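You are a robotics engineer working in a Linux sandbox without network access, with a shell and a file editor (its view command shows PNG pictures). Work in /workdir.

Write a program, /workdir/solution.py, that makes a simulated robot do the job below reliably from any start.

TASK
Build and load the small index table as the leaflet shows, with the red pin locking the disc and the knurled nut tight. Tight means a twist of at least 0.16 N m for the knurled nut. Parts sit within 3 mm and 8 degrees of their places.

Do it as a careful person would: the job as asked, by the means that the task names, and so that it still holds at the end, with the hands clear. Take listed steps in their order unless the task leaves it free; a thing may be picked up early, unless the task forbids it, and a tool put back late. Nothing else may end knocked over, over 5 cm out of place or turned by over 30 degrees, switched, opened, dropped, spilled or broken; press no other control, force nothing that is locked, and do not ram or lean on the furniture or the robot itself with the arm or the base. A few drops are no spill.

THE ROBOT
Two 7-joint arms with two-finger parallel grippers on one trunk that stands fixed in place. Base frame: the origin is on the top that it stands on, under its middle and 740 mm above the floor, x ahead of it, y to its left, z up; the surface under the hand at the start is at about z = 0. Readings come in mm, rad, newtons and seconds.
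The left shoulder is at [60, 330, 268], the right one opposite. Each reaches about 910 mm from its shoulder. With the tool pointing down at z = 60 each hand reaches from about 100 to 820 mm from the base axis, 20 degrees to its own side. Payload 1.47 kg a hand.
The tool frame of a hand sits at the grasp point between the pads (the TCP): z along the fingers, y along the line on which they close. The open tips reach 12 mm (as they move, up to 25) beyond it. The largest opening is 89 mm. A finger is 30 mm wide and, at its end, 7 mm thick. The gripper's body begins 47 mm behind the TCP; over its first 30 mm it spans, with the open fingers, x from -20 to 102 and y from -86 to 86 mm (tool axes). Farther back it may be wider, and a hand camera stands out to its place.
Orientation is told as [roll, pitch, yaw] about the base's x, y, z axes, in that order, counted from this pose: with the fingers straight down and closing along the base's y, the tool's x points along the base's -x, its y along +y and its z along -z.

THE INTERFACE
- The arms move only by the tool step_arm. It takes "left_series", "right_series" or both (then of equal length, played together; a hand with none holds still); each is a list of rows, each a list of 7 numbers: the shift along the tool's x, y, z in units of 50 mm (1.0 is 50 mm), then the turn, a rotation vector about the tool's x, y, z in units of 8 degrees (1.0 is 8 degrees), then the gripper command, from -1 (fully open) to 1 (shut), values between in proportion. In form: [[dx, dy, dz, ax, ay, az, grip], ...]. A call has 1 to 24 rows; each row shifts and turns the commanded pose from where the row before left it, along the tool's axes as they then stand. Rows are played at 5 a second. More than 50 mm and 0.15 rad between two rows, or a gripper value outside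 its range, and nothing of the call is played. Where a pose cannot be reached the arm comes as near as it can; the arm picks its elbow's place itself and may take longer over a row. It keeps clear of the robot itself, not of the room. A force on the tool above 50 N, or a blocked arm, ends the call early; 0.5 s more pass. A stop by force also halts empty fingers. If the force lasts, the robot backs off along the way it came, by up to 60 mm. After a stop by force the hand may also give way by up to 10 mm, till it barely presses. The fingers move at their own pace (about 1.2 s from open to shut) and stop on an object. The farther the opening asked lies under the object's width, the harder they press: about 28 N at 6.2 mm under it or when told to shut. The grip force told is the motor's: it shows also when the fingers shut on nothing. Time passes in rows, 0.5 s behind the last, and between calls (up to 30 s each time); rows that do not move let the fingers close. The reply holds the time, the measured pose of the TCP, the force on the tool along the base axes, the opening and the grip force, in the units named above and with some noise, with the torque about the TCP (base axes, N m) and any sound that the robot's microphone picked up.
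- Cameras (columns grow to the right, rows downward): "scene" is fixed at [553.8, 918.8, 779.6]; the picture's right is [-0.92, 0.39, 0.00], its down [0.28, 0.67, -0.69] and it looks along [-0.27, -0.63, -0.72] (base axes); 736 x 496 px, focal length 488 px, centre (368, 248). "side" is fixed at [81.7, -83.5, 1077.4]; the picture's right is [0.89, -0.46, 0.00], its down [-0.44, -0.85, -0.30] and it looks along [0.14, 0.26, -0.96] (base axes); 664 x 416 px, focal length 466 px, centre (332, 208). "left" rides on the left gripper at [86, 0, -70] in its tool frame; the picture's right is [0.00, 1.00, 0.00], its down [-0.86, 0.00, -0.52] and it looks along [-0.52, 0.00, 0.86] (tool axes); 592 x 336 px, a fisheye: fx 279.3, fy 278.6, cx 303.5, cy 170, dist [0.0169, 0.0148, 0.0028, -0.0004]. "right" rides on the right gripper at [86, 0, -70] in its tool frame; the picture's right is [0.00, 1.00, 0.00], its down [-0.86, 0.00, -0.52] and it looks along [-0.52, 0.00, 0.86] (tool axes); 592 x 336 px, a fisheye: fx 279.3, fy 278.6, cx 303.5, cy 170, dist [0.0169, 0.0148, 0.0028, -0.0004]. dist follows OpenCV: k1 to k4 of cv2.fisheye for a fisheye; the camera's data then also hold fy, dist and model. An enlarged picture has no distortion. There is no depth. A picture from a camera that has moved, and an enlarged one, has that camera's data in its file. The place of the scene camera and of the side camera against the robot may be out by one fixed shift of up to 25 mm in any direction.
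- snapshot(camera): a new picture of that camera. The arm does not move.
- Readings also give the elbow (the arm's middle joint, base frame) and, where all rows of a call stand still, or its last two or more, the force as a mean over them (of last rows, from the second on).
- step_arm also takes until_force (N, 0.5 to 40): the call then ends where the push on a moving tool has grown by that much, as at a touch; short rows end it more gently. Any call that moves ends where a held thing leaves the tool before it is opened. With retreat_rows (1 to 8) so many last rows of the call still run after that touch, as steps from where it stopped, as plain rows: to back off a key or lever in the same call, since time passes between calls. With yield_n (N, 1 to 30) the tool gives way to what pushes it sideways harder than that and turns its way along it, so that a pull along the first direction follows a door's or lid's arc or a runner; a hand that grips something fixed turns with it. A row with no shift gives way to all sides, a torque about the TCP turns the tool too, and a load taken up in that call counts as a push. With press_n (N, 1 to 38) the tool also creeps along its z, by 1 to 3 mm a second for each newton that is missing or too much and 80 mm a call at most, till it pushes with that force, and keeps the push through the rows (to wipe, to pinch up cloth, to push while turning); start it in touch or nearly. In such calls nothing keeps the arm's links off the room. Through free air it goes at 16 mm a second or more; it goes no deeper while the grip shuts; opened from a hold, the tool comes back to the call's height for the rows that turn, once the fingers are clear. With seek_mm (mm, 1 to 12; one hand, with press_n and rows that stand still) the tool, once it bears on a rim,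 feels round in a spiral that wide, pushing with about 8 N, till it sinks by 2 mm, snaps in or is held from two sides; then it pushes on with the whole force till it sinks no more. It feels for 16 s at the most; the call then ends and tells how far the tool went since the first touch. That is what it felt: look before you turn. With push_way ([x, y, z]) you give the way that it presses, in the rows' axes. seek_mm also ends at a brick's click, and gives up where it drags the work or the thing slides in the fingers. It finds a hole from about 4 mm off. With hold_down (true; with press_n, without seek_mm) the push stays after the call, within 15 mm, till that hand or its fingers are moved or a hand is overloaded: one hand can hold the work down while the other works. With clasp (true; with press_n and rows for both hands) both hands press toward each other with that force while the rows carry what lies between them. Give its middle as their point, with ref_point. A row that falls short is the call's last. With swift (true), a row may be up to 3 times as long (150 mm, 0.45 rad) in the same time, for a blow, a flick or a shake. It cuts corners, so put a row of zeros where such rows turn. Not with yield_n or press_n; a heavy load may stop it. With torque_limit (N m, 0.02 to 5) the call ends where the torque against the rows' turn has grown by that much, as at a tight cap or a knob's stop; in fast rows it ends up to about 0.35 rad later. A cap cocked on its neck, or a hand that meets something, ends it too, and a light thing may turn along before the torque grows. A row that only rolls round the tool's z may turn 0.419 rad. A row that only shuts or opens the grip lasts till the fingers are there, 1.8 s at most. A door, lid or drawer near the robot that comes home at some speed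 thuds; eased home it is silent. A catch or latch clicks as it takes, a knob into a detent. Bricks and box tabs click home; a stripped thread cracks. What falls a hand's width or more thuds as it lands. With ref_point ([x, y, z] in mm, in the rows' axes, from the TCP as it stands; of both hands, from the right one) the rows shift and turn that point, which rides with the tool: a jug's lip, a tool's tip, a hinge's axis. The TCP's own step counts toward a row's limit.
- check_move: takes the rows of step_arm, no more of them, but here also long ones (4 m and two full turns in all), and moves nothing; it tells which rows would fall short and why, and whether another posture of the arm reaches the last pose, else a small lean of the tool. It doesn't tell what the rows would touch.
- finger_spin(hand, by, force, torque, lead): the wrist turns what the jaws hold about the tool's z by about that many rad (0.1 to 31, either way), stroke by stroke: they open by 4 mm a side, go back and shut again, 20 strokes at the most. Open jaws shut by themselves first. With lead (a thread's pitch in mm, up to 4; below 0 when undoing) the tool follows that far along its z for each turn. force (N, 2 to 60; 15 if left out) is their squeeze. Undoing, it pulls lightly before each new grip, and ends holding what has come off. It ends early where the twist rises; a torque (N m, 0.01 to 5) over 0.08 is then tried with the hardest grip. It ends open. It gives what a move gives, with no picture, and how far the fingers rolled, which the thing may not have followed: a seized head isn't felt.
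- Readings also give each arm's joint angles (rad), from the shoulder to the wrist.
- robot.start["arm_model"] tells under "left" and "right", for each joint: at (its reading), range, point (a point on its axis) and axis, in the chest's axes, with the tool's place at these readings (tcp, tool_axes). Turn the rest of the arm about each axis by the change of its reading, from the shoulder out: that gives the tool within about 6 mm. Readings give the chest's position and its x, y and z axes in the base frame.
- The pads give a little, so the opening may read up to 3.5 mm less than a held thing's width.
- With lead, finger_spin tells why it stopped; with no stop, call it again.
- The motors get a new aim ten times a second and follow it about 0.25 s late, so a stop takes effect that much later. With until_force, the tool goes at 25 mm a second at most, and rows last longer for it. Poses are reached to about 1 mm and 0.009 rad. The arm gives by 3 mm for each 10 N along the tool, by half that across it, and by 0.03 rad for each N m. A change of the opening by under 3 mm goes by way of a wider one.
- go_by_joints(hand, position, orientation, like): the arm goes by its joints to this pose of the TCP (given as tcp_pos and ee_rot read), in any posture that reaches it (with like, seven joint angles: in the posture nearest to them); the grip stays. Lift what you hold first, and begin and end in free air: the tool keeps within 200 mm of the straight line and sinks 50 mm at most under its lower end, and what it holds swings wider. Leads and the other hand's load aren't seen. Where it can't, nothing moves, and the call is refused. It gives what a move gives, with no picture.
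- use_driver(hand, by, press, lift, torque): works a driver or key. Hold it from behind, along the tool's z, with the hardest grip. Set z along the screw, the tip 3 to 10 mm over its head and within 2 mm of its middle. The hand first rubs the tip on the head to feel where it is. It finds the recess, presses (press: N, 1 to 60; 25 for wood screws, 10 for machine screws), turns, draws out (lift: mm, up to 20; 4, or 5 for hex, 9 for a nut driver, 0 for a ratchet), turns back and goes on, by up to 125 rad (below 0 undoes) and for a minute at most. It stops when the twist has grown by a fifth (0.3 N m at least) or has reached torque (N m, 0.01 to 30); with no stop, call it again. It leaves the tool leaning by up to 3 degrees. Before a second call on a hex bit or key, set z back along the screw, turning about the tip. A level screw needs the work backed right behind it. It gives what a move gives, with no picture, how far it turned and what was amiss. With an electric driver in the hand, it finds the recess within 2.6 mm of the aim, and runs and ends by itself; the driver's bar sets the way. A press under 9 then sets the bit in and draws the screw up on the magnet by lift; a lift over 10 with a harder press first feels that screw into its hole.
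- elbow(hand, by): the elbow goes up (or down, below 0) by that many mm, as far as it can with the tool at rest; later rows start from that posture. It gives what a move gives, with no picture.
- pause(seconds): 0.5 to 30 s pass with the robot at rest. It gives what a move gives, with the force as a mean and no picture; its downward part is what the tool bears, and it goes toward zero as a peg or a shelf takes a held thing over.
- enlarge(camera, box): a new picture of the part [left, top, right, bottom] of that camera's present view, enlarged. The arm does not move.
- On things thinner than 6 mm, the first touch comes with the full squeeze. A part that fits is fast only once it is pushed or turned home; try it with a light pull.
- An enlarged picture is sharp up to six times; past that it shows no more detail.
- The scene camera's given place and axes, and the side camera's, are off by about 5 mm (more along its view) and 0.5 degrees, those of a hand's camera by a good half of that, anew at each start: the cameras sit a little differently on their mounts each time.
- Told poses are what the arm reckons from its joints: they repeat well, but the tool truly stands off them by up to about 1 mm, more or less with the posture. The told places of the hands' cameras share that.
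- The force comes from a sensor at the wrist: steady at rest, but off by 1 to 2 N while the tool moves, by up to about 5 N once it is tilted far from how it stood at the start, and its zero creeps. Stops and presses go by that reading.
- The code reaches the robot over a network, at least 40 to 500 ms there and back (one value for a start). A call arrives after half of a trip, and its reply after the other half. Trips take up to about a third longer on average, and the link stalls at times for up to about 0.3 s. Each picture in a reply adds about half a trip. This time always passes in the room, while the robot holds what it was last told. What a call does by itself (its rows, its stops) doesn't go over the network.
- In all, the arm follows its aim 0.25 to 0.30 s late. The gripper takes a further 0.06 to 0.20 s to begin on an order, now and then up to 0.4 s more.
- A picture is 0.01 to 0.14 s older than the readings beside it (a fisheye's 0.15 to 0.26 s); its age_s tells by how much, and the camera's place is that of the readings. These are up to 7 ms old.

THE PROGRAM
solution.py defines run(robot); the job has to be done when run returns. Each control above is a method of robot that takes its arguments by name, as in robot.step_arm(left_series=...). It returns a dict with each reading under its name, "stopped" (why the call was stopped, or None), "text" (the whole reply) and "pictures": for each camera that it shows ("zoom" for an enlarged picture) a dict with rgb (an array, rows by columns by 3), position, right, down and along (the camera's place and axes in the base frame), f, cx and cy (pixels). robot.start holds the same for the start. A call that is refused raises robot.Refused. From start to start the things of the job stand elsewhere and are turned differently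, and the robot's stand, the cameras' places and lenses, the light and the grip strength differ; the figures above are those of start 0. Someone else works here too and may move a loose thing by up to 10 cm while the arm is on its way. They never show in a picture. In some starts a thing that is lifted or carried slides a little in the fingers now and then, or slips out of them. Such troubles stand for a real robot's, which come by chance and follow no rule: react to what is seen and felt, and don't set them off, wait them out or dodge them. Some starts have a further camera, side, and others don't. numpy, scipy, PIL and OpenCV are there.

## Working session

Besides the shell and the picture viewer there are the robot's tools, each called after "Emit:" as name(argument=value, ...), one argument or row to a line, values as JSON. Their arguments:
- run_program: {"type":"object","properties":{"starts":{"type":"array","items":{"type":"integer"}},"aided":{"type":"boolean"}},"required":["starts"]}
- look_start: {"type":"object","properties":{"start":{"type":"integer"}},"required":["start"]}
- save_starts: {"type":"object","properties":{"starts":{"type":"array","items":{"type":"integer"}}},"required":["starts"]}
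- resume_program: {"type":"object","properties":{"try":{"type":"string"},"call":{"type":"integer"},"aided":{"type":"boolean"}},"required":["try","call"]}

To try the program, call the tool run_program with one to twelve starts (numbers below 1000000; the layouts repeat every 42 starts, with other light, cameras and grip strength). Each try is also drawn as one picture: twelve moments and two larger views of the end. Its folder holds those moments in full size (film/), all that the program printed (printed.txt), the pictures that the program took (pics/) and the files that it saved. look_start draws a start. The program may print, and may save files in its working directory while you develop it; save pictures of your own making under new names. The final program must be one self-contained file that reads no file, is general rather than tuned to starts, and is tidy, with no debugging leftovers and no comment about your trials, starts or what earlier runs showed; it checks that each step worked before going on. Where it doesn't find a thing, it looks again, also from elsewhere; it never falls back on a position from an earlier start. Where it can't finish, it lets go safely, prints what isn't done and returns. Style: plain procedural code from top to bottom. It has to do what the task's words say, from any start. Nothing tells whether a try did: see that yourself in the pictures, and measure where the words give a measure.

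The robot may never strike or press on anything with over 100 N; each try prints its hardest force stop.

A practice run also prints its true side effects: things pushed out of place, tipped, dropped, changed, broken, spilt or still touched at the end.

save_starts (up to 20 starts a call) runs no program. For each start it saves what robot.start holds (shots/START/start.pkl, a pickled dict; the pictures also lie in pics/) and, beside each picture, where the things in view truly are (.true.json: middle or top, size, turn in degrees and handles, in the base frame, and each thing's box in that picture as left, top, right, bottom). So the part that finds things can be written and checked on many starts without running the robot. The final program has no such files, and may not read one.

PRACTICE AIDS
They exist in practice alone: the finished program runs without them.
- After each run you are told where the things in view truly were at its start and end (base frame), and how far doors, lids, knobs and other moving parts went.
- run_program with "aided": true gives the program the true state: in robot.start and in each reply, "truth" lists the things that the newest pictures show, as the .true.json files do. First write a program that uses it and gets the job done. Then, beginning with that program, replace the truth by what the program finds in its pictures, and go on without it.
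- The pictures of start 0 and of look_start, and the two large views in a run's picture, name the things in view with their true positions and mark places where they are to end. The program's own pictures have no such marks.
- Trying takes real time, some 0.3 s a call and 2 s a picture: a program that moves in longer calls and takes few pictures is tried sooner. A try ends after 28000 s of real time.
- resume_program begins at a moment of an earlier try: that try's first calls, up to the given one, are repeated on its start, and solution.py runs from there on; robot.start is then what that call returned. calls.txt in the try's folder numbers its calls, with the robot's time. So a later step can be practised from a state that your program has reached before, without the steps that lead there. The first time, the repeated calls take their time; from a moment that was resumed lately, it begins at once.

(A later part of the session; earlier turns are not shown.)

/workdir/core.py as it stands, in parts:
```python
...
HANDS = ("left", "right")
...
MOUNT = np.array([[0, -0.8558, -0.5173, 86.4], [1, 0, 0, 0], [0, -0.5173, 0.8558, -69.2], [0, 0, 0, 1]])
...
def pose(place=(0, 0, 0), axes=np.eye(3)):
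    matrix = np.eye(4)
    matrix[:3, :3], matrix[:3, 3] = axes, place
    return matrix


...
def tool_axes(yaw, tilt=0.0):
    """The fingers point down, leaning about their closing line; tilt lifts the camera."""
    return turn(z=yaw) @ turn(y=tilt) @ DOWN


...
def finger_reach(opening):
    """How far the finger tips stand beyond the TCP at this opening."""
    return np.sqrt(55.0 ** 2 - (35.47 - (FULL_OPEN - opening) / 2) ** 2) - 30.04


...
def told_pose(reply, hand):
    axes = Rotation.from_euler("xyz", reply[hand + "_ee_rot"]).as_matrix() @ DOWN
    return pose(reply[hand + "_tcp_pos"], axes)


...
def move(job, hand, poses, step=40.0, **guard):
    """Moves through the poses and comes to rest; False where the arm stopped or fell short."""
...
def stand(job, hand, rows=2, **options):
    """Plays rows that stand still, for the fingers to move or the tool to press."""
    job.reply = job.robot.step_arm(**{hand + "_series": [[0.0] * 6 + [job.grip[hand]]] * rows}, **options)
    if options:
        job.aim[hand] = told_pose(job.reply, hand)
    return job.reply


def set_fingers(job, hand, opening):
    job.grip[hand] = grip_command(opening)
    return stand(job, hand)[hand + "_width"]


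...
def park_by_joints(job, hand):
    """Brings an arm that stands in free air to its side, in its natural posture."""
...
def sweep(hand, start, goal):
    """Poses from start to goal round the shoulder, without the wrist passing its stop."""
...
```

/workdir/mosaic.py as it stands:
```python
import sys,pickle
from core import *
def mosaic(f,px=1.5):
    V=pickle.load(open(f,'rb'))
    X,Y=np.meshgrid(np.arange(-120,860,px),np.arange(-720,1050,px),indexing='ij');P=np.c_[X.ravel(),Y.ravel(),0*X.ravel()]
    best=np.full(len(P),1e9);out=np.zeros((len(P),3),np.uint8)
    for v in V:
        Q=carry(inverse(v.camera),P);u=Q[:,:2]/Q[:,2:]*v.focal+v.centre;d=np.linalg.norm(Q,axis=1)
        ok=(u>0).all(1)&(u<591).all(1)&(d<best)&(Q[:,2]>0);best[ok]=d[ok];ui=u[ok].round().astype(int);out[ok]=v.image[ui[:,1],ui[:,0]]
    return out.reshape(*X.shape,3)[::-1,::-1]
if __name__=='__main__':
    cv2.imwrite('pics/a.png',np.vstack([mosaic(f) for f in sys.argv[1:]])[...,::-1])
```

View /workdir/pics/a.png

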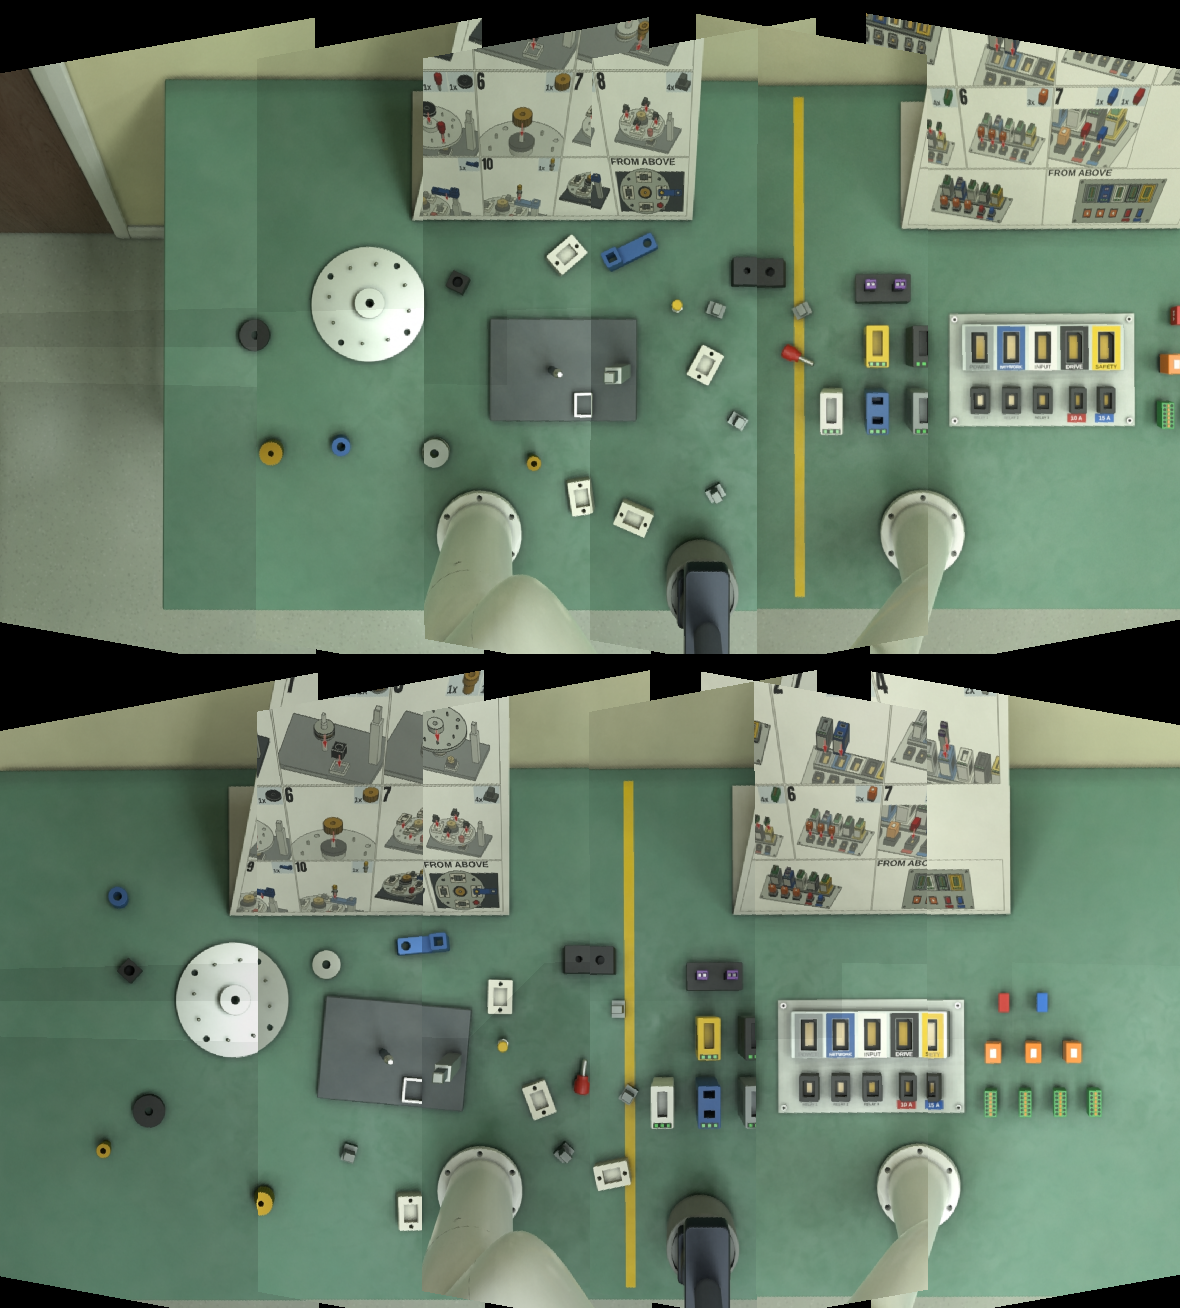

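Emit:
run_program(
  starts=[3,4,7,9,10,12,15,17],
)

```text
start 3: the program ran to its end; ended at 46 s after 24 calls; force stops 0; side effects: none; picture: runs/012_start3/film.png
truly, at the start (base frame, mm): index table base middle [209.0, -34.0, 66.0], turned 72.0 degrees; thrust bearing middle [356.0, -55.0, 7.0], turned 169.0 degrees; spindle spacer middle [430.0, -119.0, 8.0], turned -5.0 degrees; lock block middle [396.0, 361.0, 10.0], turned -165.0 degrees; lock bush middle [347.0, 104.0, 11.0], turned -73.0 degrees; index disc middle [386.0, 226.0, 11.0], turned -92.0 degrees; hub cover middle [214.0, 393.0, 5.0], turned -20.0 degrees; nest block middle [172.0, -298.0, 7.0], turned 63.0 degrees; test piece middle [422.0, 51.0, 11.0], turned -108.0 degrees; nest block middle [539.0, -310.0, 7.0], turned -25.0 degrees; test piece middle [243.0, -243.0, 11.0], turned 0.0 degrees; nest block middle [314.0, -207.0, 7.0], turned -156.0 degrees; test piece middle [376.0, -128.0, 11.0], turned -52.0 degrees; nest block middle [314.0, -299.0, 7.0], turned -131.0 degrees; test piece middle [521.0, -418.0, 11.0], turned 152.0 degrees; sensor arm middle [396.0, -246.0, 13.0], turned -89.0 degrees
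truly, at the end (base frame, mm): index table base middle [209.0, -34.0, 66.0], turned 72.0 degrees; thrust bearing middle [356.0, -55.0, 7.0], turned 169.0 degrees; spindle spacer middle [430.0, -119.0, 8.0], turned -5.0 degrees; lock block middle [396.0, 361.0, 10.0], turned -165.0 degrees; lock bush middle [347.0, 104.0, 11.0], turned -73.0 degrees; index disc middle [386.0, 226.0, 11.0], turned -92.0 degrees; hub cover middle [214.0, 393.0, 5.0], turned -20.0 degrees; nest block middle [172.0, -298.0, 7.0], turned 63.0 degrees; test piece middle [422.0, 51.0, 11.0], turned -108.0 degrees; nest block middle [539.0, -310.0, 7.0], turned -25.0 degrees; test piece middle [243.0, -243.0, 11.0], turned 0.0 degrees; nest block middle [314.0, -207.0, 7.0], turned -156.0 degrees; test piece middle [376.0, -128.0, 11.0], turned -52.0 degrees; nest block middle [314.0, -299.0, 7.0], turned -131.0 degrees; test piece middle [521.0, -418.0, 11.0], turned 152.0 degrees; sensor arm middle [396.0, -246.0, 13.0], turned -89.0 degrees
[-1.2 -0.8  1.4  1.2  0.5  2.1  1.9] [-1.5 -0.3  0.2  2.1  0.1  1.4 -0.1]
[-1.  -1.   0.9  1.8  0.4  1.9  1.4] [-1.4 -0.3  0.1  2.1  0.   1.4 -0. ]
52

start 4: the program ran to its end; ended at 47 s after 24 calls; force stops 0; side effects: none; picture: runs/012_start4/film.png
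truly, at the start (base frame, mm): index table base middle [234.0, 103.0, 66.0], turned 23.0 degrees; thrust bearing middle [65.0, 449.0, 7.0], turned -36.0 degrees; spindle spacer middle [488.0, 499.0, 8.0], turned 11.0 degrees; lock block middle [154.0, 395.0, 10.0], turned 3.0 degrees; lock bush middle [276.0, 405.0, 11.0], turned -104.0 degrees; index disc middle [390.0, 351.0, 11.0], turned 179.0 degrees; hub cover middle [253.0, 291.0, 5.0], turned -120.0 degrees; nest block middle [60.0, -120.0, 7.0], turned 107.0 degrees; test piece middle [381.0, -56.0, 11.0], turned -112.0 degrees; nest block middle [286.0, -83.0, 7.0], turned -8.0 degrees; test piece middle [554.0, -129.0, 11.0], turned 125.0 degrees; nest block middle [436.0, -15.0, 7.0], turned -2.0 degrees; test piece middle [428.0, 227.0, 11.0], turned -15.0 degrees; nest block middle [358.0, -128.0, 7.0], turned -17.0 degrees; test piece middle [451.0, -105.0, 11.0], turned -136.0 degrees; sensor arm middle [428.0, 55.0, 13.0], turned -26.0 degrees
truly, at the end (base frame, mm): index table base middle [234.0, 103.0, 66.0], turned 23.0 degrees; thrust bearing middle [65.0, 449.0, 7.0], turned -36.0 degrees; spindle spacer middle [488.0, 499.0, 8.0], turned 11.0 degrees; lock block middle [154.0, 395.0, 10.0], turned 3.0 degrees; lock bush middle [276.0, 405.0, 11.0], turned -104.0 degrees; index disc middle [390.0, 351.0, 11.0], turned 179.0 degrees; hub cover middle [253.0, 291.0, 5.0], turned -120.0 degrees; nest block middle [60.0, -120.0, 7.0], turned 107.0 degrees; test piece middle [381.0, -56.0, 11.0], turned -112.0 degrees; nest block middle [286.0, -83.0, 7.0], turned -8.0 degrees; test piece middle [554.0, -129.0, 11.0], turned 125.0 degrees; nest block middle [436.0, -15.0, 7.0], turned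 -2.0 degrees; test piece middle [428.0, 227.0, 11.0], turned -15.0 degrees; nest block middle [358.0, -128.0, 7.0], turned -17.0 degrees; test piece middle [451.0, -105.0, 11.0], turned -136.0 degrees; sensor arm middle [428.0, 55.0, 13.0], turned -26.0 degrees
[-1.2 -0.8  1.4  1.2  0.5  2.1  1.9] [-1.5 -0.3  0.2  2.1  0.1  1.4 -0.1]
[-1.  -1.   0.9  1.8  0.4  1.9  1.4] [-1.4 -0.3  0.1  2.1  0.   1.4 -0. ]
56

start 7: the program ran to its end; ended at 50 s after 24 calls; force stops 0; side effects: none; picture: runs/012_start7/film.png
truly, at the start (base frame, mm): index table base middle [221.0, -19.0, 66.0], turned 127.0 degrees; thrust bearing middle [29.0, 91.0, 7.0], turned 151.0 degrees; spindle spacer middle [231.0, 384.0, 8.0], turned 8.0 degrees; lock block middle [211.0, 219.0, 10.0], turned -81.0 degrees; lock bush middle [164.0, 284.0, 11.0], turned -141.0 degrees; index disc middle [372.0, 247.0, 11.0], turned -81.0 degrees; hub cover middle [327.0, 446.0, 5.0], turned -29.0 degrees; nest block middle [264.0, -204.0, 7.0], turned 85.0 degrees; test piece middle [159.0, -226.0, 11.0], turned 146.0 degrees; nest block middle [440.0, -13.0, 7.0], turned 171.0 degrees; test piece middle [502.0, -300.0, 11.0], turned 138.0 degrees; nest block middle [224.0, -313.0, 7.0], turned -44.0 degrees; test piece middle [498.0, -119.0, 11.0], turned 110.0 degrees; nest block middle [304.0, -294.0, 7.0], turned -31.0 degrees; test piece middle [384.0, -234.0, 11.0], turned 98.0 degrees; sensor arm middle [431.0, -152.0, 13.0], turned 107.0 degrees
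truly, at the end (base frame, mm): index table base middle [221.0, -19.0, 66.0], turned 127.0 degrees; thrust bearing middle [29.0, 91.0, 7.0], turned 151.0 degrees; spindle spacer middle [231.0, 384.0, 8.0], turned 8.0 degrees; lock block middle [211.0, 219.0, 10.0], turned -81.0 degrees; lock bush middle [164.0, 284.0, 11.0], turned -141.0 degrees; index disc middle [372.0, 247.0, 11.0], turned -81.0 degrees; hub cover middle [327.0, 446.0, 5.0], turned -29.0 degrees; nest block middle [264.0, -204.0, 7.0], turned 85.0 degrees; test piece middle [159.0, -226.0, 11.0], turned 146.0 degrees; nest block middle [440.0, -13.0, 7.0], turned 171.0 degrees; test piece middle [502.0, -300.0, 11.0], turned 138.0 degrees; nest block middle [224.0, -313.0, 7.0], turned -44.0 degrees; test piece middle [498.0, -119.0, 11.0], turned 110.0 degrees; nest block middle [304.0, -294.0, 7.0], turned -31.0 degrees; test piece middle [384.0, -234.0, 11.0], turned 98.0 degrees; sensor arm middle [431.0, -152.0, 13.0], turned 107.0 degrees
[-1.2 -0.8  1.4  1.2  0.5  2.1  1.9] [-1.5 -0.3  0.2  2.1  0.1  1.4 -0.1]
[-1.  -1.   0.9  1.8  0.4  1.9  1.4] [-1.4 -0.3  0.1  2.1  0.   1.4 -0. ]
53

start 9: the program ran to its end; ended at 45 s after 24 calls; force stops 0; side effects: none; picture: runs/012_start9/film.png
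truly, at the start (base frame, mm): index table base middle [321.0, -89.0, 66.0], turned -87.0 degrees; thrust bearing middle [244.0, 387.0, 7.0], turned 3.0 degrees; spindle spacer middle [227.0, 209.0, 8.0], turned -10.0 degrees; lock block middle [93.0, 40.0, 10.0], turned 50.0 degrees; lock bush middle [111.0, -12.0, 11.0], turned -38.0 degrees; index disc middle [381.0, 145.0, 11.0], turned -85.0 degrees; hub cover middle [507.0, 303.0, 5.0], turned -36.0 degrees; nest block middle [228.0, -271.0, 7.0], turned 75.0 degrees; test piece middle [180.0, -63.0, 11.0], turned -9.0 degrees; nest block middle [433.0, -256.0, 7.0], turned -123.0 degrees; test piece middle [545.0, -319.0, 11.0], turned -144.0 degrees; nest block middle [469.0, -57.0, 7.0], turned 85.0 degrees; test piece middle [289.0, -377.0, 11.0], turned -114.0 degrees; nest block middle [345.0, -263.0, 7.0], turned 152.0 degrees; test piece middle [53.0, -245.0, 11.0], turned 69.0 degrees; sensor arm middle [380.0, -441.0, 13.0], turned 150.0 degrees
truly, at the end (base frame, mm): index table base middle [321.0, -89.0, 66.0], turned -87.0 degrees; thrust bearing middle [244.0, 387.0, 7.0], turned 3.0 degrees; spindle spacer middle [227.0, 209.0, 8.0], turned -10.0 degrees; lock block middle [93.0, 40.0, 10.0], turned 50.0 degrees; lock bush middle [111.0, -12.0, 11.0], turned -38.0 degrees; index disc middle [381.0, 145.0, 11.0], turned -85.0 degrees; hub cover middle [507.0, 303.0, 5.0], turned -36.0 degrees; nest block middle [228.0, -271.0, 7.0], turned 75.0 degrees; test piece middle [180.0, -63.0, 11.0], turned -9.0 degrees; nest block middle [433.0, -256.0, 7.0], turned -123.0 degrees; test piece middle [545.0, -319.0, 11.0], turned -144.0 degrees; nest block middle [469.0, -57.0, 7.0], turned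 85.0 degrees; test piece middle [289.0, -377.0, 11.0], turned -114.0 degrees; nest block middle [345.0, -263.0, 7.0], turned 152.0 degrees; test piece middle [53.0, -245.0, 11.0], turned 69.0 degrees; sensor arm middle [380.0, -441.0, 13.0], turned 150.0 degrees
[-1.2 -0.8  1.4  1.2  0.5  2.1  1.9] [-1.5 -0.3  0.2  2.1  0.1  1.4 -0.1]
[-1.  -1.   0.9  1.8  0.4  1.9  1.4] [-1.4 -0.3  0.1  2.1  0.   1.4 -0. ]
51

start 10: the program ran to its end; ended at 46 s after 24 calls; force stops 0; side effects: none; picture: runs/012_start10/film.png
truly, at the start (base frame, mm): index table base middle [286.0, 231.0, 66.0], turned 179.0 degrees; thrust bearing middle [135.0, 425.0, 7.0], turned -151.0 degrees; spindle spacer middle [111.0, 525.0, 8.0], turned 94.0 degrees; lock block middle [348.0, 632.0, 10.0], turned -75.0 degrees; lock bush middle [458.0, 176.0, 11.0], turned -177.0 degrees; index disc middle [400.0, 449.0, 11.0], turned -77.0 degrees; hub cover middle [308.0, 705.0, 5.0], turned 80.0 degrees; nest block middle [237.0, -7.0, 7.0], turned -12.0 degrees; test piece middle [430.0, 234.0, 11.0], turned 99.0 degrees; nest block middle [148.0, -47.0, 7.0], turned -41.0 degrees; test piece middle [427.0, 106.0, 11.0], turned 53.0 degrees; nest block middle [282.0, -87.0, 7.0], turned -155.0 degrees; test piece middle [362.0, -150.0, 11.0], turned -168.0 degrees; nest block middle [620.0, -117.0, 7.0], turned -125.0 degrees; test piece middle [538.0, -44.0, 11.0], turned -140.0 degrees; sensor arm middle [380.0, 23.0, 13.0], turned 16.0 degrees
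truly, at the end (base frame, mm): index table base middle [286.0, 231.0, 66.0], turned 179.0 degrees; thrust bearing middle [135.0, 425.0, 7.0], turned -151.0 degrees; spindle spacer middle [111.0, 525.0, 8.0], turned 94.0 degrees; lock block middle [348.0, 632.0, 10.0], turned -75.0 degrees; lock bush middle [458.0, 176.0, 11.0], turned -177.0 degrees; index disc middle [400.0, 449.0, 11.0], turned -77.0 degrees; hub cover middle [308.0, 705.0, 5.0], turned 80.0 degrees; nest block middle [237.0, -7.0, 7.0], turned -12.0 degrees; test piece middle [430.0, 234.0, 11.0], turned 99.0 degrees; nest block middle [148.0, -47.0, 7.0], turned -41.0 degrees; test piece middle [427.0, 106.0, 11.0], turned 53.0 degrees; nest block middle [282.0, -87.0, 7.0], turned -155.0 degrees; test piece middle [362.0, -150.0, 11.0], turned -168.0 degrees; nest block middle [620.0, -117.0, 7.0], turned -125.0 degrees; test piece middle [538.0, -44.0, 11.0], turned -140.0 degrees; sensor arm middle [380.0, 23.0, 13.0], turned 16.0 degrees
[-1.2 -0.8  1.4  1.2  0.5  2.1  1.9] [-1.6 -0.3  0.2  2.1  0.1  1.4 -0.1]
[-1.  -1.   0.9  1.8  0.4  1.9  1.4] [-1.4 -0.3  0.1  2.1  0.   1.4 -0. ]
54

start 12: the program ran to its end; ended at 46 s after 24 calls; force stops 0; side effects: none; picture: runs/012_start12/film.png
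truly, at the start (base frame, mm): index table base middle [254.0, 204.0, 66.0], turned -101.0 degrees; thrust bearing middle [413.0, 213.0, 7.0], turned -80.0 degrees; spindle spacer middle [382.0, 429.0, 8.0], turned 88.0 degrees; lock block middle [68.0, 455.0, 10.0], turned -19.0 degrees; lock bush middle [330.0, 393.0, 11.0], turned -53.0 degrees; index disc middle [527.0, 576.0, 11.0], turned -79.0 degrees; hub cover middle [168.0, 549.0, 5.0], turned -168.0 degrees; nest block middle [99.0, -93.0, 7.0], turned -44.0 degrees; test piece middle [477.0, -169.0, 11.0], turned -24.0 degrees; nest block middle [106.0, 63.0, 7.0], turned -180.0 degrees; test piece middle [425.0, 127.0, 11.0], turned 48.0 degrees; nest block middle [357.0, 25.0, 7.0], turned -170.0 degrees; test piece middle [217.0, -98.0, 11.0], turned -41.0 degrees; nest block middle [282.0, -110.0, 7.0], turned -95.0 degrees; test piece middle [413.0, -161.0, 11.0], turned 28.0 degrees; sensor arm middle [456.0, 353.0, 13.0], turned -130.0 degrees
truly, at the end (base frame, mm): index table base middle [254.0, 204.0, 66.0], turned -101.0 degrees; thrust bearing middle [413.0, 213.0, 7.0], turned -80.0 degrees; spindle spacer middle [382.0, 429.0, 8.0], turned 88.0 degrees; lock block middle [68.0, 455.0, 10.0], turned -19.0 degrees; lock bush middle [330.0, 393.0, 11.0], turned -53.0 degrees; index disc middle [527.0, 576.0, 11.0], turned -79.0 degrees; hub cover middle [168.0, 549.0, 5.0], turned -168.0 degrees; nest block middle [99.0, -93.0, 7.0], turned -44.0 degrees; test piece middle [477.0, -169.0, 11.0], turned -24.0 degrees; nest block middle [106.0, 63.0, 7.0], turned -180.0 degrees; test piece middle [425.0, 127.0, 11.0], turned 48.0 degrees; nest block middle [357.0, 25.0, 7.0], turned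 -170.0 degrees; test piece middle [217.0, -98.0, 11.0], turned -41.0 degrees; nest block middle [282.0, -110.0, 7.0], turned -95.0 degrees; test piece middle [413.0, -161.0, 11.0], turned 28.0 degrees; sensor arm middle [456.0, 353.0, 13.0], turned -130.0 degrees
[-1.2 -0.8  1.4  1.2  0.5  2.1  1.9] [-1.6 -0.3  0.2  2.1  0.1  1.4 -0.1]
[-1.  -1.   0.9  1.8  0.4  1.9  1.4] [-1.4 -0.3  0.1  2.1  0.   1.4 -0. ]
53

start 15: the program ran to its end; ended at 47 s after 24 calls; force stops 0; side effects: none; picture: runs/012_start15/film.png
truly, at the start (base frame, mm): index table base middle [250.0, -113.0, 66.0], turned -16.0 degrees; thrust bearing middle [156.0, 64.0, 7.0], turned -93.0 degrees; spindle spacer middle [280.0, 77.0, 8.0], turned 51.0 degrees; lock block middle [287.0, 408.0, 10.0], turned 97.0 degrees; lock bush middle [525.0, 337.0, 11.0], turned 40.0 degrees; index disc middle [350.0, 215.0, 11.0], turned 165.0 degrees; hub cover middle [198.0, 261.0, 5.0], turned 173.0 degrees; nest block middle [207.0, -396.0, 7.0], turned 17.0 degrees; test piece middle [344.0, -244.0, 11.0], turned -18.0 degrees; nest block middle [212.0, -307.0, 7.0], turned 84.0 degrees; test piece middle [578.0, -375.0, 11.0], turned -39.0 degrees; nest block middle [415.0, -263.0, 7.0], turned 127.0 degrees; test piece middle [508.0, -381.0, 11.0], turned -33.0 degrees; nest block middle [545.0, -461.0, 7.0], turned -20.0 degrees; test piece middle [558.0, -297.0, 11.0], turned 118.0 degrees; sensor arm middle [317.0, -289.0, 13.0], turned -5.0 degrees
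truly, at the end (base frame, mm): index table base middle [250.0, -113.0, 66.0], turned -16.0 degrees; thrust bearing middle [156.0, 64.0, 7.0], turned -93.0 degrees; spindle spacer middle [280.0, 77.0, 8.0], turned 51.0 degrees; lock block middle [287.0, 408.0, 10.0], turned 97.0 degrees; lock bush middle [525.0, 337.0, 11.0], turned 40.0 degrees; index disc middle [350.0, 215.0, 11.0], turned 165.0 degrees; hub cover middle [198.0, 261.0, 5.0], turned 173.0 degrees; nest block middle [207.0, -396.0, 7.0], turned 17.0 degrees; test piece middle [344.0, -244.0, 11.0], turned -18.0 degrees; nest block middle [212.0, -307.0, 7.0], turned 84.0 degrees; test piece middle [578.0, -375.0, 11.0], turned -39.0 degrees; nest block middle [415.0, -263.0, 7.0], turned 127.0 degrees; test piece middle [508.0, -381.0, 11.0], turned -33.0 degrees; nest block middle [545.0, -461.0, 7.0], turned -20.0 degrees; test piece middle [558.0, -297.0, 11.0], turned 118.0 degrees; sensor arm middle [317.0, -289.0, 13.0], turned -5.0 degrees
[-1.2 -0.8  1.4  1.2  0.5  2.1  1.9] [-1.5 -0.3  0.2  2.1  0.1  1.4 -0.1]
[-1.  -1.   0.9  1.8  0.4  1.9  1.4] [-1.4 -0.3  0.1  2.1  0.   1.4 -0. ]
53

start 17: the program ran to its end; ended at 48 s after 24 calls; force stops 0; side effects: none; picture: runs/012_start17/film.png
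truly, at the start (base frame, mm): index table base middle [340.0, -144.0, 66.0], turned -93.0 degrees; thrust bearing middle [461.0, -229.0, 7.0], turned 176.0 degrees; spindle spacer middle [325.0, 344.0, 8.0], turned -27.0 degrees; lock block middle [421.0, 280.0, 10.0], turned -70.0 degrees; lock bush middle [175.0, 174.0, 11.0], turned 24.0 degrees; index disc middle [332.0, 90.0, 11.0], turned -96.0 degrees; hub cover middle [207.0, 358.0, 5.0], turned -14.0 degrees; nest block middle [149.0, -280.0, 7.0], turned 5.0 degrees; test piece middle [372.0, -294.0, 11.0], turned -122.0 degrees; nest block middle [571.0, -462.0, 7.0], turned -22.0 degrees; test piece middle [314.0, -531.0, 11.0], turned 119.0 degrees; nest block middle [230.0, -330.0, 7.0], turned -82.0 degrees; test piece middle [142.0, -131.0, 11.0], turned -85.0 degrees; nest block middle [376.0, -474.0, 7.0], turned -115.0 degrees; test piece middle [483.0, -298.0, 11.0], turned -84.0 degrees; sensor arm middle [585.0, -376.0, 13.0], turned 48.0 degrees
truly, at the end (base frame, mm): index table base middle [340.0, -144.0, 66.0], turned -93.0 degrees; thrust bearing middle [461.0, -229.0, 7.0], turned 176.0 degrees; spindle spacer middle [325.0, 344.0, 8.0], turned -27.0 degrees; lock block middle [421.0, 280.0, 10.0], turned -70.0 degrees; lock bush middle [175.0, 174.0, 11.0], turned 24.0 degrees; index disc middle [332.0, 90.0, 11.0], turned -96.0 degrees; hub cover middle [207.0, 358.0, 5.0], turned -14.0 degrees; nest block middle [149.0, -280.0, 7.0], turned 5.0 degrees; test piece middle [372.0, -294.0, 11.0], turned -122.0 degrees; nest block middle [571.0, -462.0, 7.0], turned -22.0 degrees; test piece middle [314.0, -531.0, 11.0], turned 119.0 degrees; nest block middle [230.0, -330.0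, 7.0], turned -82.0 degrees; test piece middle [142.0, -131.0, 11.0], turned -85.0 degrees; nest block middle [376.0, -474.0, 7.0], turned -115.0 degrees; test piece middle [483.0, -298.0, 11.0], turned -84.0 degrees; sensor arm middle [585.0, -376.0, 13.0], turned 48.0 degrees
[-1.2 -0.8  1.4  1.2  0.5  2.1  1.9] [-1.6 -0.3  0.2  2.1  0.1  1.4 -0.1]
[-1.  -1.   0.9  1.8  0.4  1.9  1.4] [-1.4 -0.3  0.1  2.1  0.   1.4 -0. ]
54
```

```bash
cd /workdir; ls -la --time-style=full-iso runs/012_start*/survey.pkl
```

```text
-rw-r--r-- 1 agent agent 12622299 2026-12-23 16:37:04.448510702 +0000 runs/012_start10/survey.pkl
-rw-r--r-- 1 agent agent 12622299 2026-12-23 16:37:23.632511511 +0000 runs/012_start12/survey.pkl
-rw-r--r-- 1 agent agent 12622299 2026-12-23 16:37:04.465828487 +0000 runs/012_start15/survey.pkl
-rw-r--r-- 1 agent agent 12622299 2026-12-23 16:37:06.092510771 +0000 runs/012_start17/survey.pkl
-rw-r--r-- 1 agent agent 12622299 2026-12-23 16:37:26.716511641 +0000 runs/012_start3/survey.pkl
-rw-r--r-- 1 agent agent 12622299 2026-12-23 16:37:06.776510800 +0000 runs/012_start4/survey.pkl
-rw-r--r-- 1 agent agent 12622299 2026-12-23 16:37:28.648511723 +0000 runs/012_start7/survey.pkl
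-rw-r--r-- 1 agent agent 12622299 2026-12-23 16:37:27.472511673 +0000 runs/012_start9/survey.pkl
```

```bash
cd /workdir && cat > solution.py <<'E'
import sys,pickle,time; sys.path.insert(0,'/workdir')
from core import *
def run(robot):
    job=SimpleNamespace(robot=robot,aim={h:told_pose(robot.start,h) for h in HANDS},grip={h:-1. for h in HANDS},mount={h:MOUNT for h in HANDS})
    for h in HANDS: park_by_joints(job,h)
    h='left';R=tool_axes(90)
    move(job,h,sweep(h,job.aim[h],pose((370,113,220),R)))
    w=set_fingers(job,h,36);w=stand(job,h,4)['left_width'];tip=finger_reach(w);print('w',w,'tip',tip)
    for hh in (5,12,19,26,33,40,47,54):
        z=130-hh+tip
        x0=311+w/2+(16 if hh<15 else 28 if hh<35 else 42)
        move(job,h,[pose((x0,113,z),R)])
        move(job,h,[pose((311+w/2,113,z),R)],step=.6,until_force=3)
        r=job.reply;print('h',hh,'t',round(r['left_tcp_pos'][0]-311-w/2,1),np.round(r['left_force'],1))
        move(job,h,[pose((x0+15,113,z),R)])
    def drop(c,top,dx,dy,z0,z1):
        p=np.array([*c,0.])-R@[dx,dy,0]
        move(job,h,[pose((*job.aim[h][:2,3],190),R),pose((*p[:2],190),R),pose((*p[:2],top-z0),R)])
        move(job,h,[pose((*p[:2],top-z1),R)],step=1.5,until_force=3)
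        r=job.reply;print('x',dx,'y',dy,'z',round(top-r['left_tcp_pos'][2],1),np.round(r['left_force'],1))
    R=tool_axes(180);set_fingers(job,h,44)
    drop((305,225),91,0,0,35,60)
    R=tool_axes(90);set_fingers(job,h,36)
    for dx in (30,45,65,85,102,115): drop((305,113),131,dx,0,35,90)
    for dx,dy in ((85,28),(85,40),(0,62),(0,75),(0,88),(30,30)): drop((305,113),131,dx,dy,20,90)
    move(job,h,[pose((*job.aim[h][:2,3],220),R)])
E
```

```text
(no output)
```

Emit:
run_program(
  starts=[0],
)

```text
start 0: the program ran to its end; ended at 231 s after 74 calls; force stops 1, the hardest at 50 N; side effects: none; picture: runs/013_start0/film.png
truly, at the start (base frame, mm): index table base middle [305.0, 205.0, 66.0], turned -90.0 degrees; thrust bearing middle [182.0, 396.0, 7.0], turned -13.0 degrees; spindle spacer middle [193.0, 538.0, 8.0], turned 15.0 degrees; lock block middle [432.0, 362.0, 10.0], turned 153.0 degrees; lock bush middle [170.0, 251.0, 11.0], turned -140.0 degrees; index disc middle [402.0, 498.0, 11.0], turned 99.0 degrees; hub cover middle [356.0, 669.0, 5.0], turned -11.0 degrees; nest block middle [85.0, 99.0, 7.0], turned 67.0 degrees; test piece middle [122.0, -22.0, 11.0], turned 121.0 degrees; nest block middle [313.0, -6.0, 7.0], turned 152.0 degrees; test piece middle [395.0, -22.0, 11.0], turned 70.0 degrees; nest block middle [474.0, 203.0, 7.0], turned 131.0 degrees; test piece middle [394.0, -150.0, 11.0], turned -62.0 degrees; nest block middle [117.0, 179.0, 7.0], turned 9.0 degrees; test piece middle [230.0, -55.0, 11.0], turned 59.0 degrees; sensor arm middle [479.0, 105.0, 13.0], turned 116.0 degrees
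truly, at the end (base frame, mm): index table base middle [305.0, 205.0, 66.0], turned -90.0 degrees; thrust bearing middle [182.0, 396.0, 7.0], turned -13.0 degrees; spindle spacer middle [193.0, 538.0, 8.0], turned 15.0 degrees; lock block middle [432.0, 362.0, 10.0], turned 153.0 degrees; lock bush middle [170.0, 251.0, 11.0], turned -140.0 degrees; index disc middle [402.0, 498.0, 11.0], turned 99.0 degrees; hub cover middle [356.0, 669.0, 5.0], turned -11.0 degrees; nest block middle [85.0, 99.0, 7.0], turned 67.0 degrees; test piece middle [122.0, -22.0, 11.0], turned 121.0 degrees; nest block middle [313.0, -6.0, 7.0], turned 152.0 degrees; test piece middle [395.0, -22.0, 11.0], turned 70.0 degrees; nest block middle [474.0, 203.0, 7.0], turned 131.0 degrees; test piece middle [394.0, -150.0, 11.0], turned -62.0 degrees; nest block middle [117.0, 179.0, 7.0], turned 9.0 degrees; test piece middle [230.0, -55.0, 11.0], turned 59.0 degrees; sensor arm middle [479.0, 105.0, 13.0], turned 116.0 degrees
w 35.6 tip 24.240043294013688
h 5 t 6.3 [1.8 0.2 0.4]
h 12 t 13.7 [1.9 0.1 0. ]
h 19 t 14.1 [ 1.4 -0.4 -0.1]
h 26 t 14.1 [2.2 0.6 0. ]
h 33 t 17.5 [ 1.6 -0.3 -0.3]
h 40 t 18.1 [ 1.2 -0.3 -0.2]
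h 47 t 20.3 [1.  0.  0.9]
h 54 t 28.1 [1.  0.  0.6]
x 0 y 0 z 47.0 [-0.3  0.   1.2]
x 30 y 0 z 46.2 [-0.9  0.6  1.1]
x 45 y 0 z 90.1 [-0.3 -0.3  0.1]
x 65 y 0 z 90.2 [-0.2 -0.1  0.2]
x 85 y 0 z 69.3 [ 0.  -0.1  0.7]
x 102 y 0 z 71.1 [-0.2 -0.4  0.3]
x 115 y 0 z 86.8 [-2.5  0.   2.8]
x 85 y 28 z 90.6 [-0.1 -0.7  0. ]
x 85 y 40 z 91.0 [ 0.4 -0.6  0.2]
x 0 y 62 z 38.1 [ 0.4 -0.7  0.3]
x 0 y 75 z 68.8 [0.8 0.2 0.3]
x 0 y 88 z 90.5 [ 0.  -0.6  0.1]
x 30 y 30 z 46.3 [ 0.1 -0.2 -0.5]
```

```bash
cd /workdir
grep -n -i -B2 -A1 "force\|stop" runs/013_start0/calls.txt | head -20; sed -n 28,40p runs/013_start0/calls.txt; grep -h "^do(" -A0 m3.py | cut -c1-330; cat q_base2.json; sed -n 1,14p m2.py | cut -c1-420
```

```text
28 75.9 s step_arm
29 79.7 s step_arm
30 81.0 s step_arm
31 82.3 s step_arm
32 87.8 s step_arm
33 88.8 s step_arm
34 90.1 s step_arm
35 91.5 s step_arm
36 96.8 s step_arm
37 99.4 s step_arm
38 100.7 s step_arm
39 105.3 s step_arm
40 108.0 s step_arm
do('block',['block_*'],lambda q:([('b',q['l'],q['l'],0,20,0,0,'tbvs'),('o',q['d'],0,0,20,0,0,'t')],fl(q)),dict(x=432,y=362,a=153,l=26,d=15),show=(0,))
do('cover',['cover_*'],lambda q:([('o',q['D'],0,0,9,0,0,'tbvs'),('o',q['d'],0,0,9,0,0,'t')],fl(q)),dict(x=356,y=669,D=48,d=13),show=(0,))
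do('spacer',['spacer_*'],lambda q:([('o',q['D'],0,0,16,0,0,'tbvs'),('o',q['d'],0,0,16,0,0,'t')],fl(q)),dict(x=193,y=538,D=28,d=13),show=(-1,))
do('bearing',['bearing_*'],lambda q:([('o',q['D'],0,0,14,0,0,'tbs'),('o',q['d'],0,0,14,0,0,'t')],fl(q)),dict(x=182,y=396,D=42,d=13),show=(-1,))
do('bush',['bush_*'],lambda q:([('o',q['D'],0,q['h'],22,0,0,'tbvs'),('o',q['d'],0,0,22,0,0,'t'),('o',q['s'],0,0,q['h'],0,0,'bvs')],fl(q)),dict(x=170,y=251,D=21,d=9,s=14,h=13),show=(-1,))
do('nest',['nest_*'],lambda q:([('b',q['l'],q['w'],0,13,0,0,'tbs'),('b',q['pl'],q['pw'],0,13,0,0,'t')]+[('o',q['d'],0,0,13,g*q['e'],0,'t') for g in(-1,1)],fl(q)),dict(x=313,y=-6,a=152,l=50,w=36,pl=26,pw=20,d=6,e=19),show=(-1,))
do('piece',['piece_[0-9c]*'],lambda q:([('b',q['l'],q['w'],0,q['h'],0,0,'tbvs'),('b',q['tl'],q['tw'],q['h'],22,q['ox'],q['oy'],'tbvs')],fl(q)),dict(x=395,y=-22,a=70,l=25,w=19,h=7,tl=11,tw=15,ox=0,oy=0),show=(0,-1))
do('arm',['arm_*'],lambda q:([('b',80,q['w'],0,q['h'],0,0,'tbs'),('b',q['l'],q['w'],q['h'],25,q['e'],0,'ts'),('b',q['s'],q['s'],0,25,q['e'],0,'t'),('o',q['d'],0,0,q['h'],q['f'],0,'t')],fl(q)),dict(x=479,y=105,a=116,w=24,h=13,l=24,e=28,s=13,d=13,f=-29),show=(0,-1))
--
do('disc',['disc_*'],disc,dict(x=402,y=498,a=99,D=170,h=8,H=40,d=13,hd=9.5,hr=49.5,pd=5,pz=15,pr=55,pe=19,pt=17),show=(0,-1))
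--
do('nut',['nut_[ab]'],lambda q:([('o',q['D'],0,0,q['h'],0,0,'tbvs'),('o',q['d'],0,0,q['h'],0,0,'t')],fl(q)),dict(x=n[0],y=n[1],D=32,d=8,h=15),fixed=('z',),show=(-1,))
do('sensor',['sensor_*'],lambda q:([('o',q['d'],0,0,q['h1'],0,0,'bvs'),('o',q['n'],0,q['h1'],q['h2'],0,0,'s'),('o',q['d'],0,q['h2'],q['h3'],0,0,'vs'),('o',q['c'],0,q['h3'],q['h4'],0,0,'tbvs'),('o',q['e'],0,q['h4'],q['h5'],0,0,'t')],fl(q)),dict(x=400,y=34,d=12,n=17,h1=20,h2=24,h3=40,c=13,h4=52,h5=53.5,e=10),fixed=('z','n','h1','h
do('holder',['holder_*'],lambda q:([('b',q['l'],q['w'],0,q['h'],0,0,'tbs'),('o',q['d1'],0,0,q['h'],q['e1'],0,'t'),('o',q['d2'],0,0,q['h'],q['e2'],0,'t')],fl(q)),dict(x=458,y=-70,a=90,l=80,w=40,h=20,d1=13,e1=-20,d2=9,e2=20),fixed=('z',),show=(0,))
{"x": 304.9038567935959, "y": 204.7125171236806, "a": -90.30687759055485, "mx": 2.3852125558796744, "my": 1.017194661059202, "mz": -1.6196563396476427, "ra": -0.13567057476713928, "rb": -0.20757410400775697, "rc": -0.07238467238330287, "lx": 217.76393994796632, "ly": 148.10740430629264, "h": 16.011921859312338, "so": 35.47356681144646, "si": 27.472062299092055, "sh": 23.579571097715437, "sx": 29.64367396219524, "sy": -49.39210674195849, "d1": 11.881086969393285, "z1": 73.71713412384442, "px": -20.06125581480209, "d2": 5.847254402230239, "z2": 91.79363594649934, "w1": 19.23672402006363, "z3": 105.82035720675029, "qx": 92.16555649294764, "w2": 12.019106970563833, "z4": 131}from meas import *
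exec(open('m1.py').read().split("pics=")[0])
def L(*pats): return [load(f) for pat in pats for f in sorted(glob.glob('runs/00[689]_start0/'+pat+'.pkl'))]
q=json.load(open('q_base.json'));q.update(a=-90,mx=2.5,my=0,mz=-3,ra=0,rb=0,rc=0)
pics=L('base_*','spindle_[0-9ac]*','socket_*','post_*')
items=[(p,base) for p in pics]
solve(items,q,['x','y','a','mx','my','mz','ra','rb','rc'],Ls=(3,2,2),prior=dict(ra=.1,rb=.1,rc=.1))
solve(items,q,[k for k in q if k not in('z4',)],Ls=(2,1.5,1,.7,.5,.5))
json.dump(q,open('q_base2.json','w'))
q2=dict(q);solve(items,q2,[k for k in q if k not in('z4',)],Ls=(.7,.5,.5),off=.5)
```

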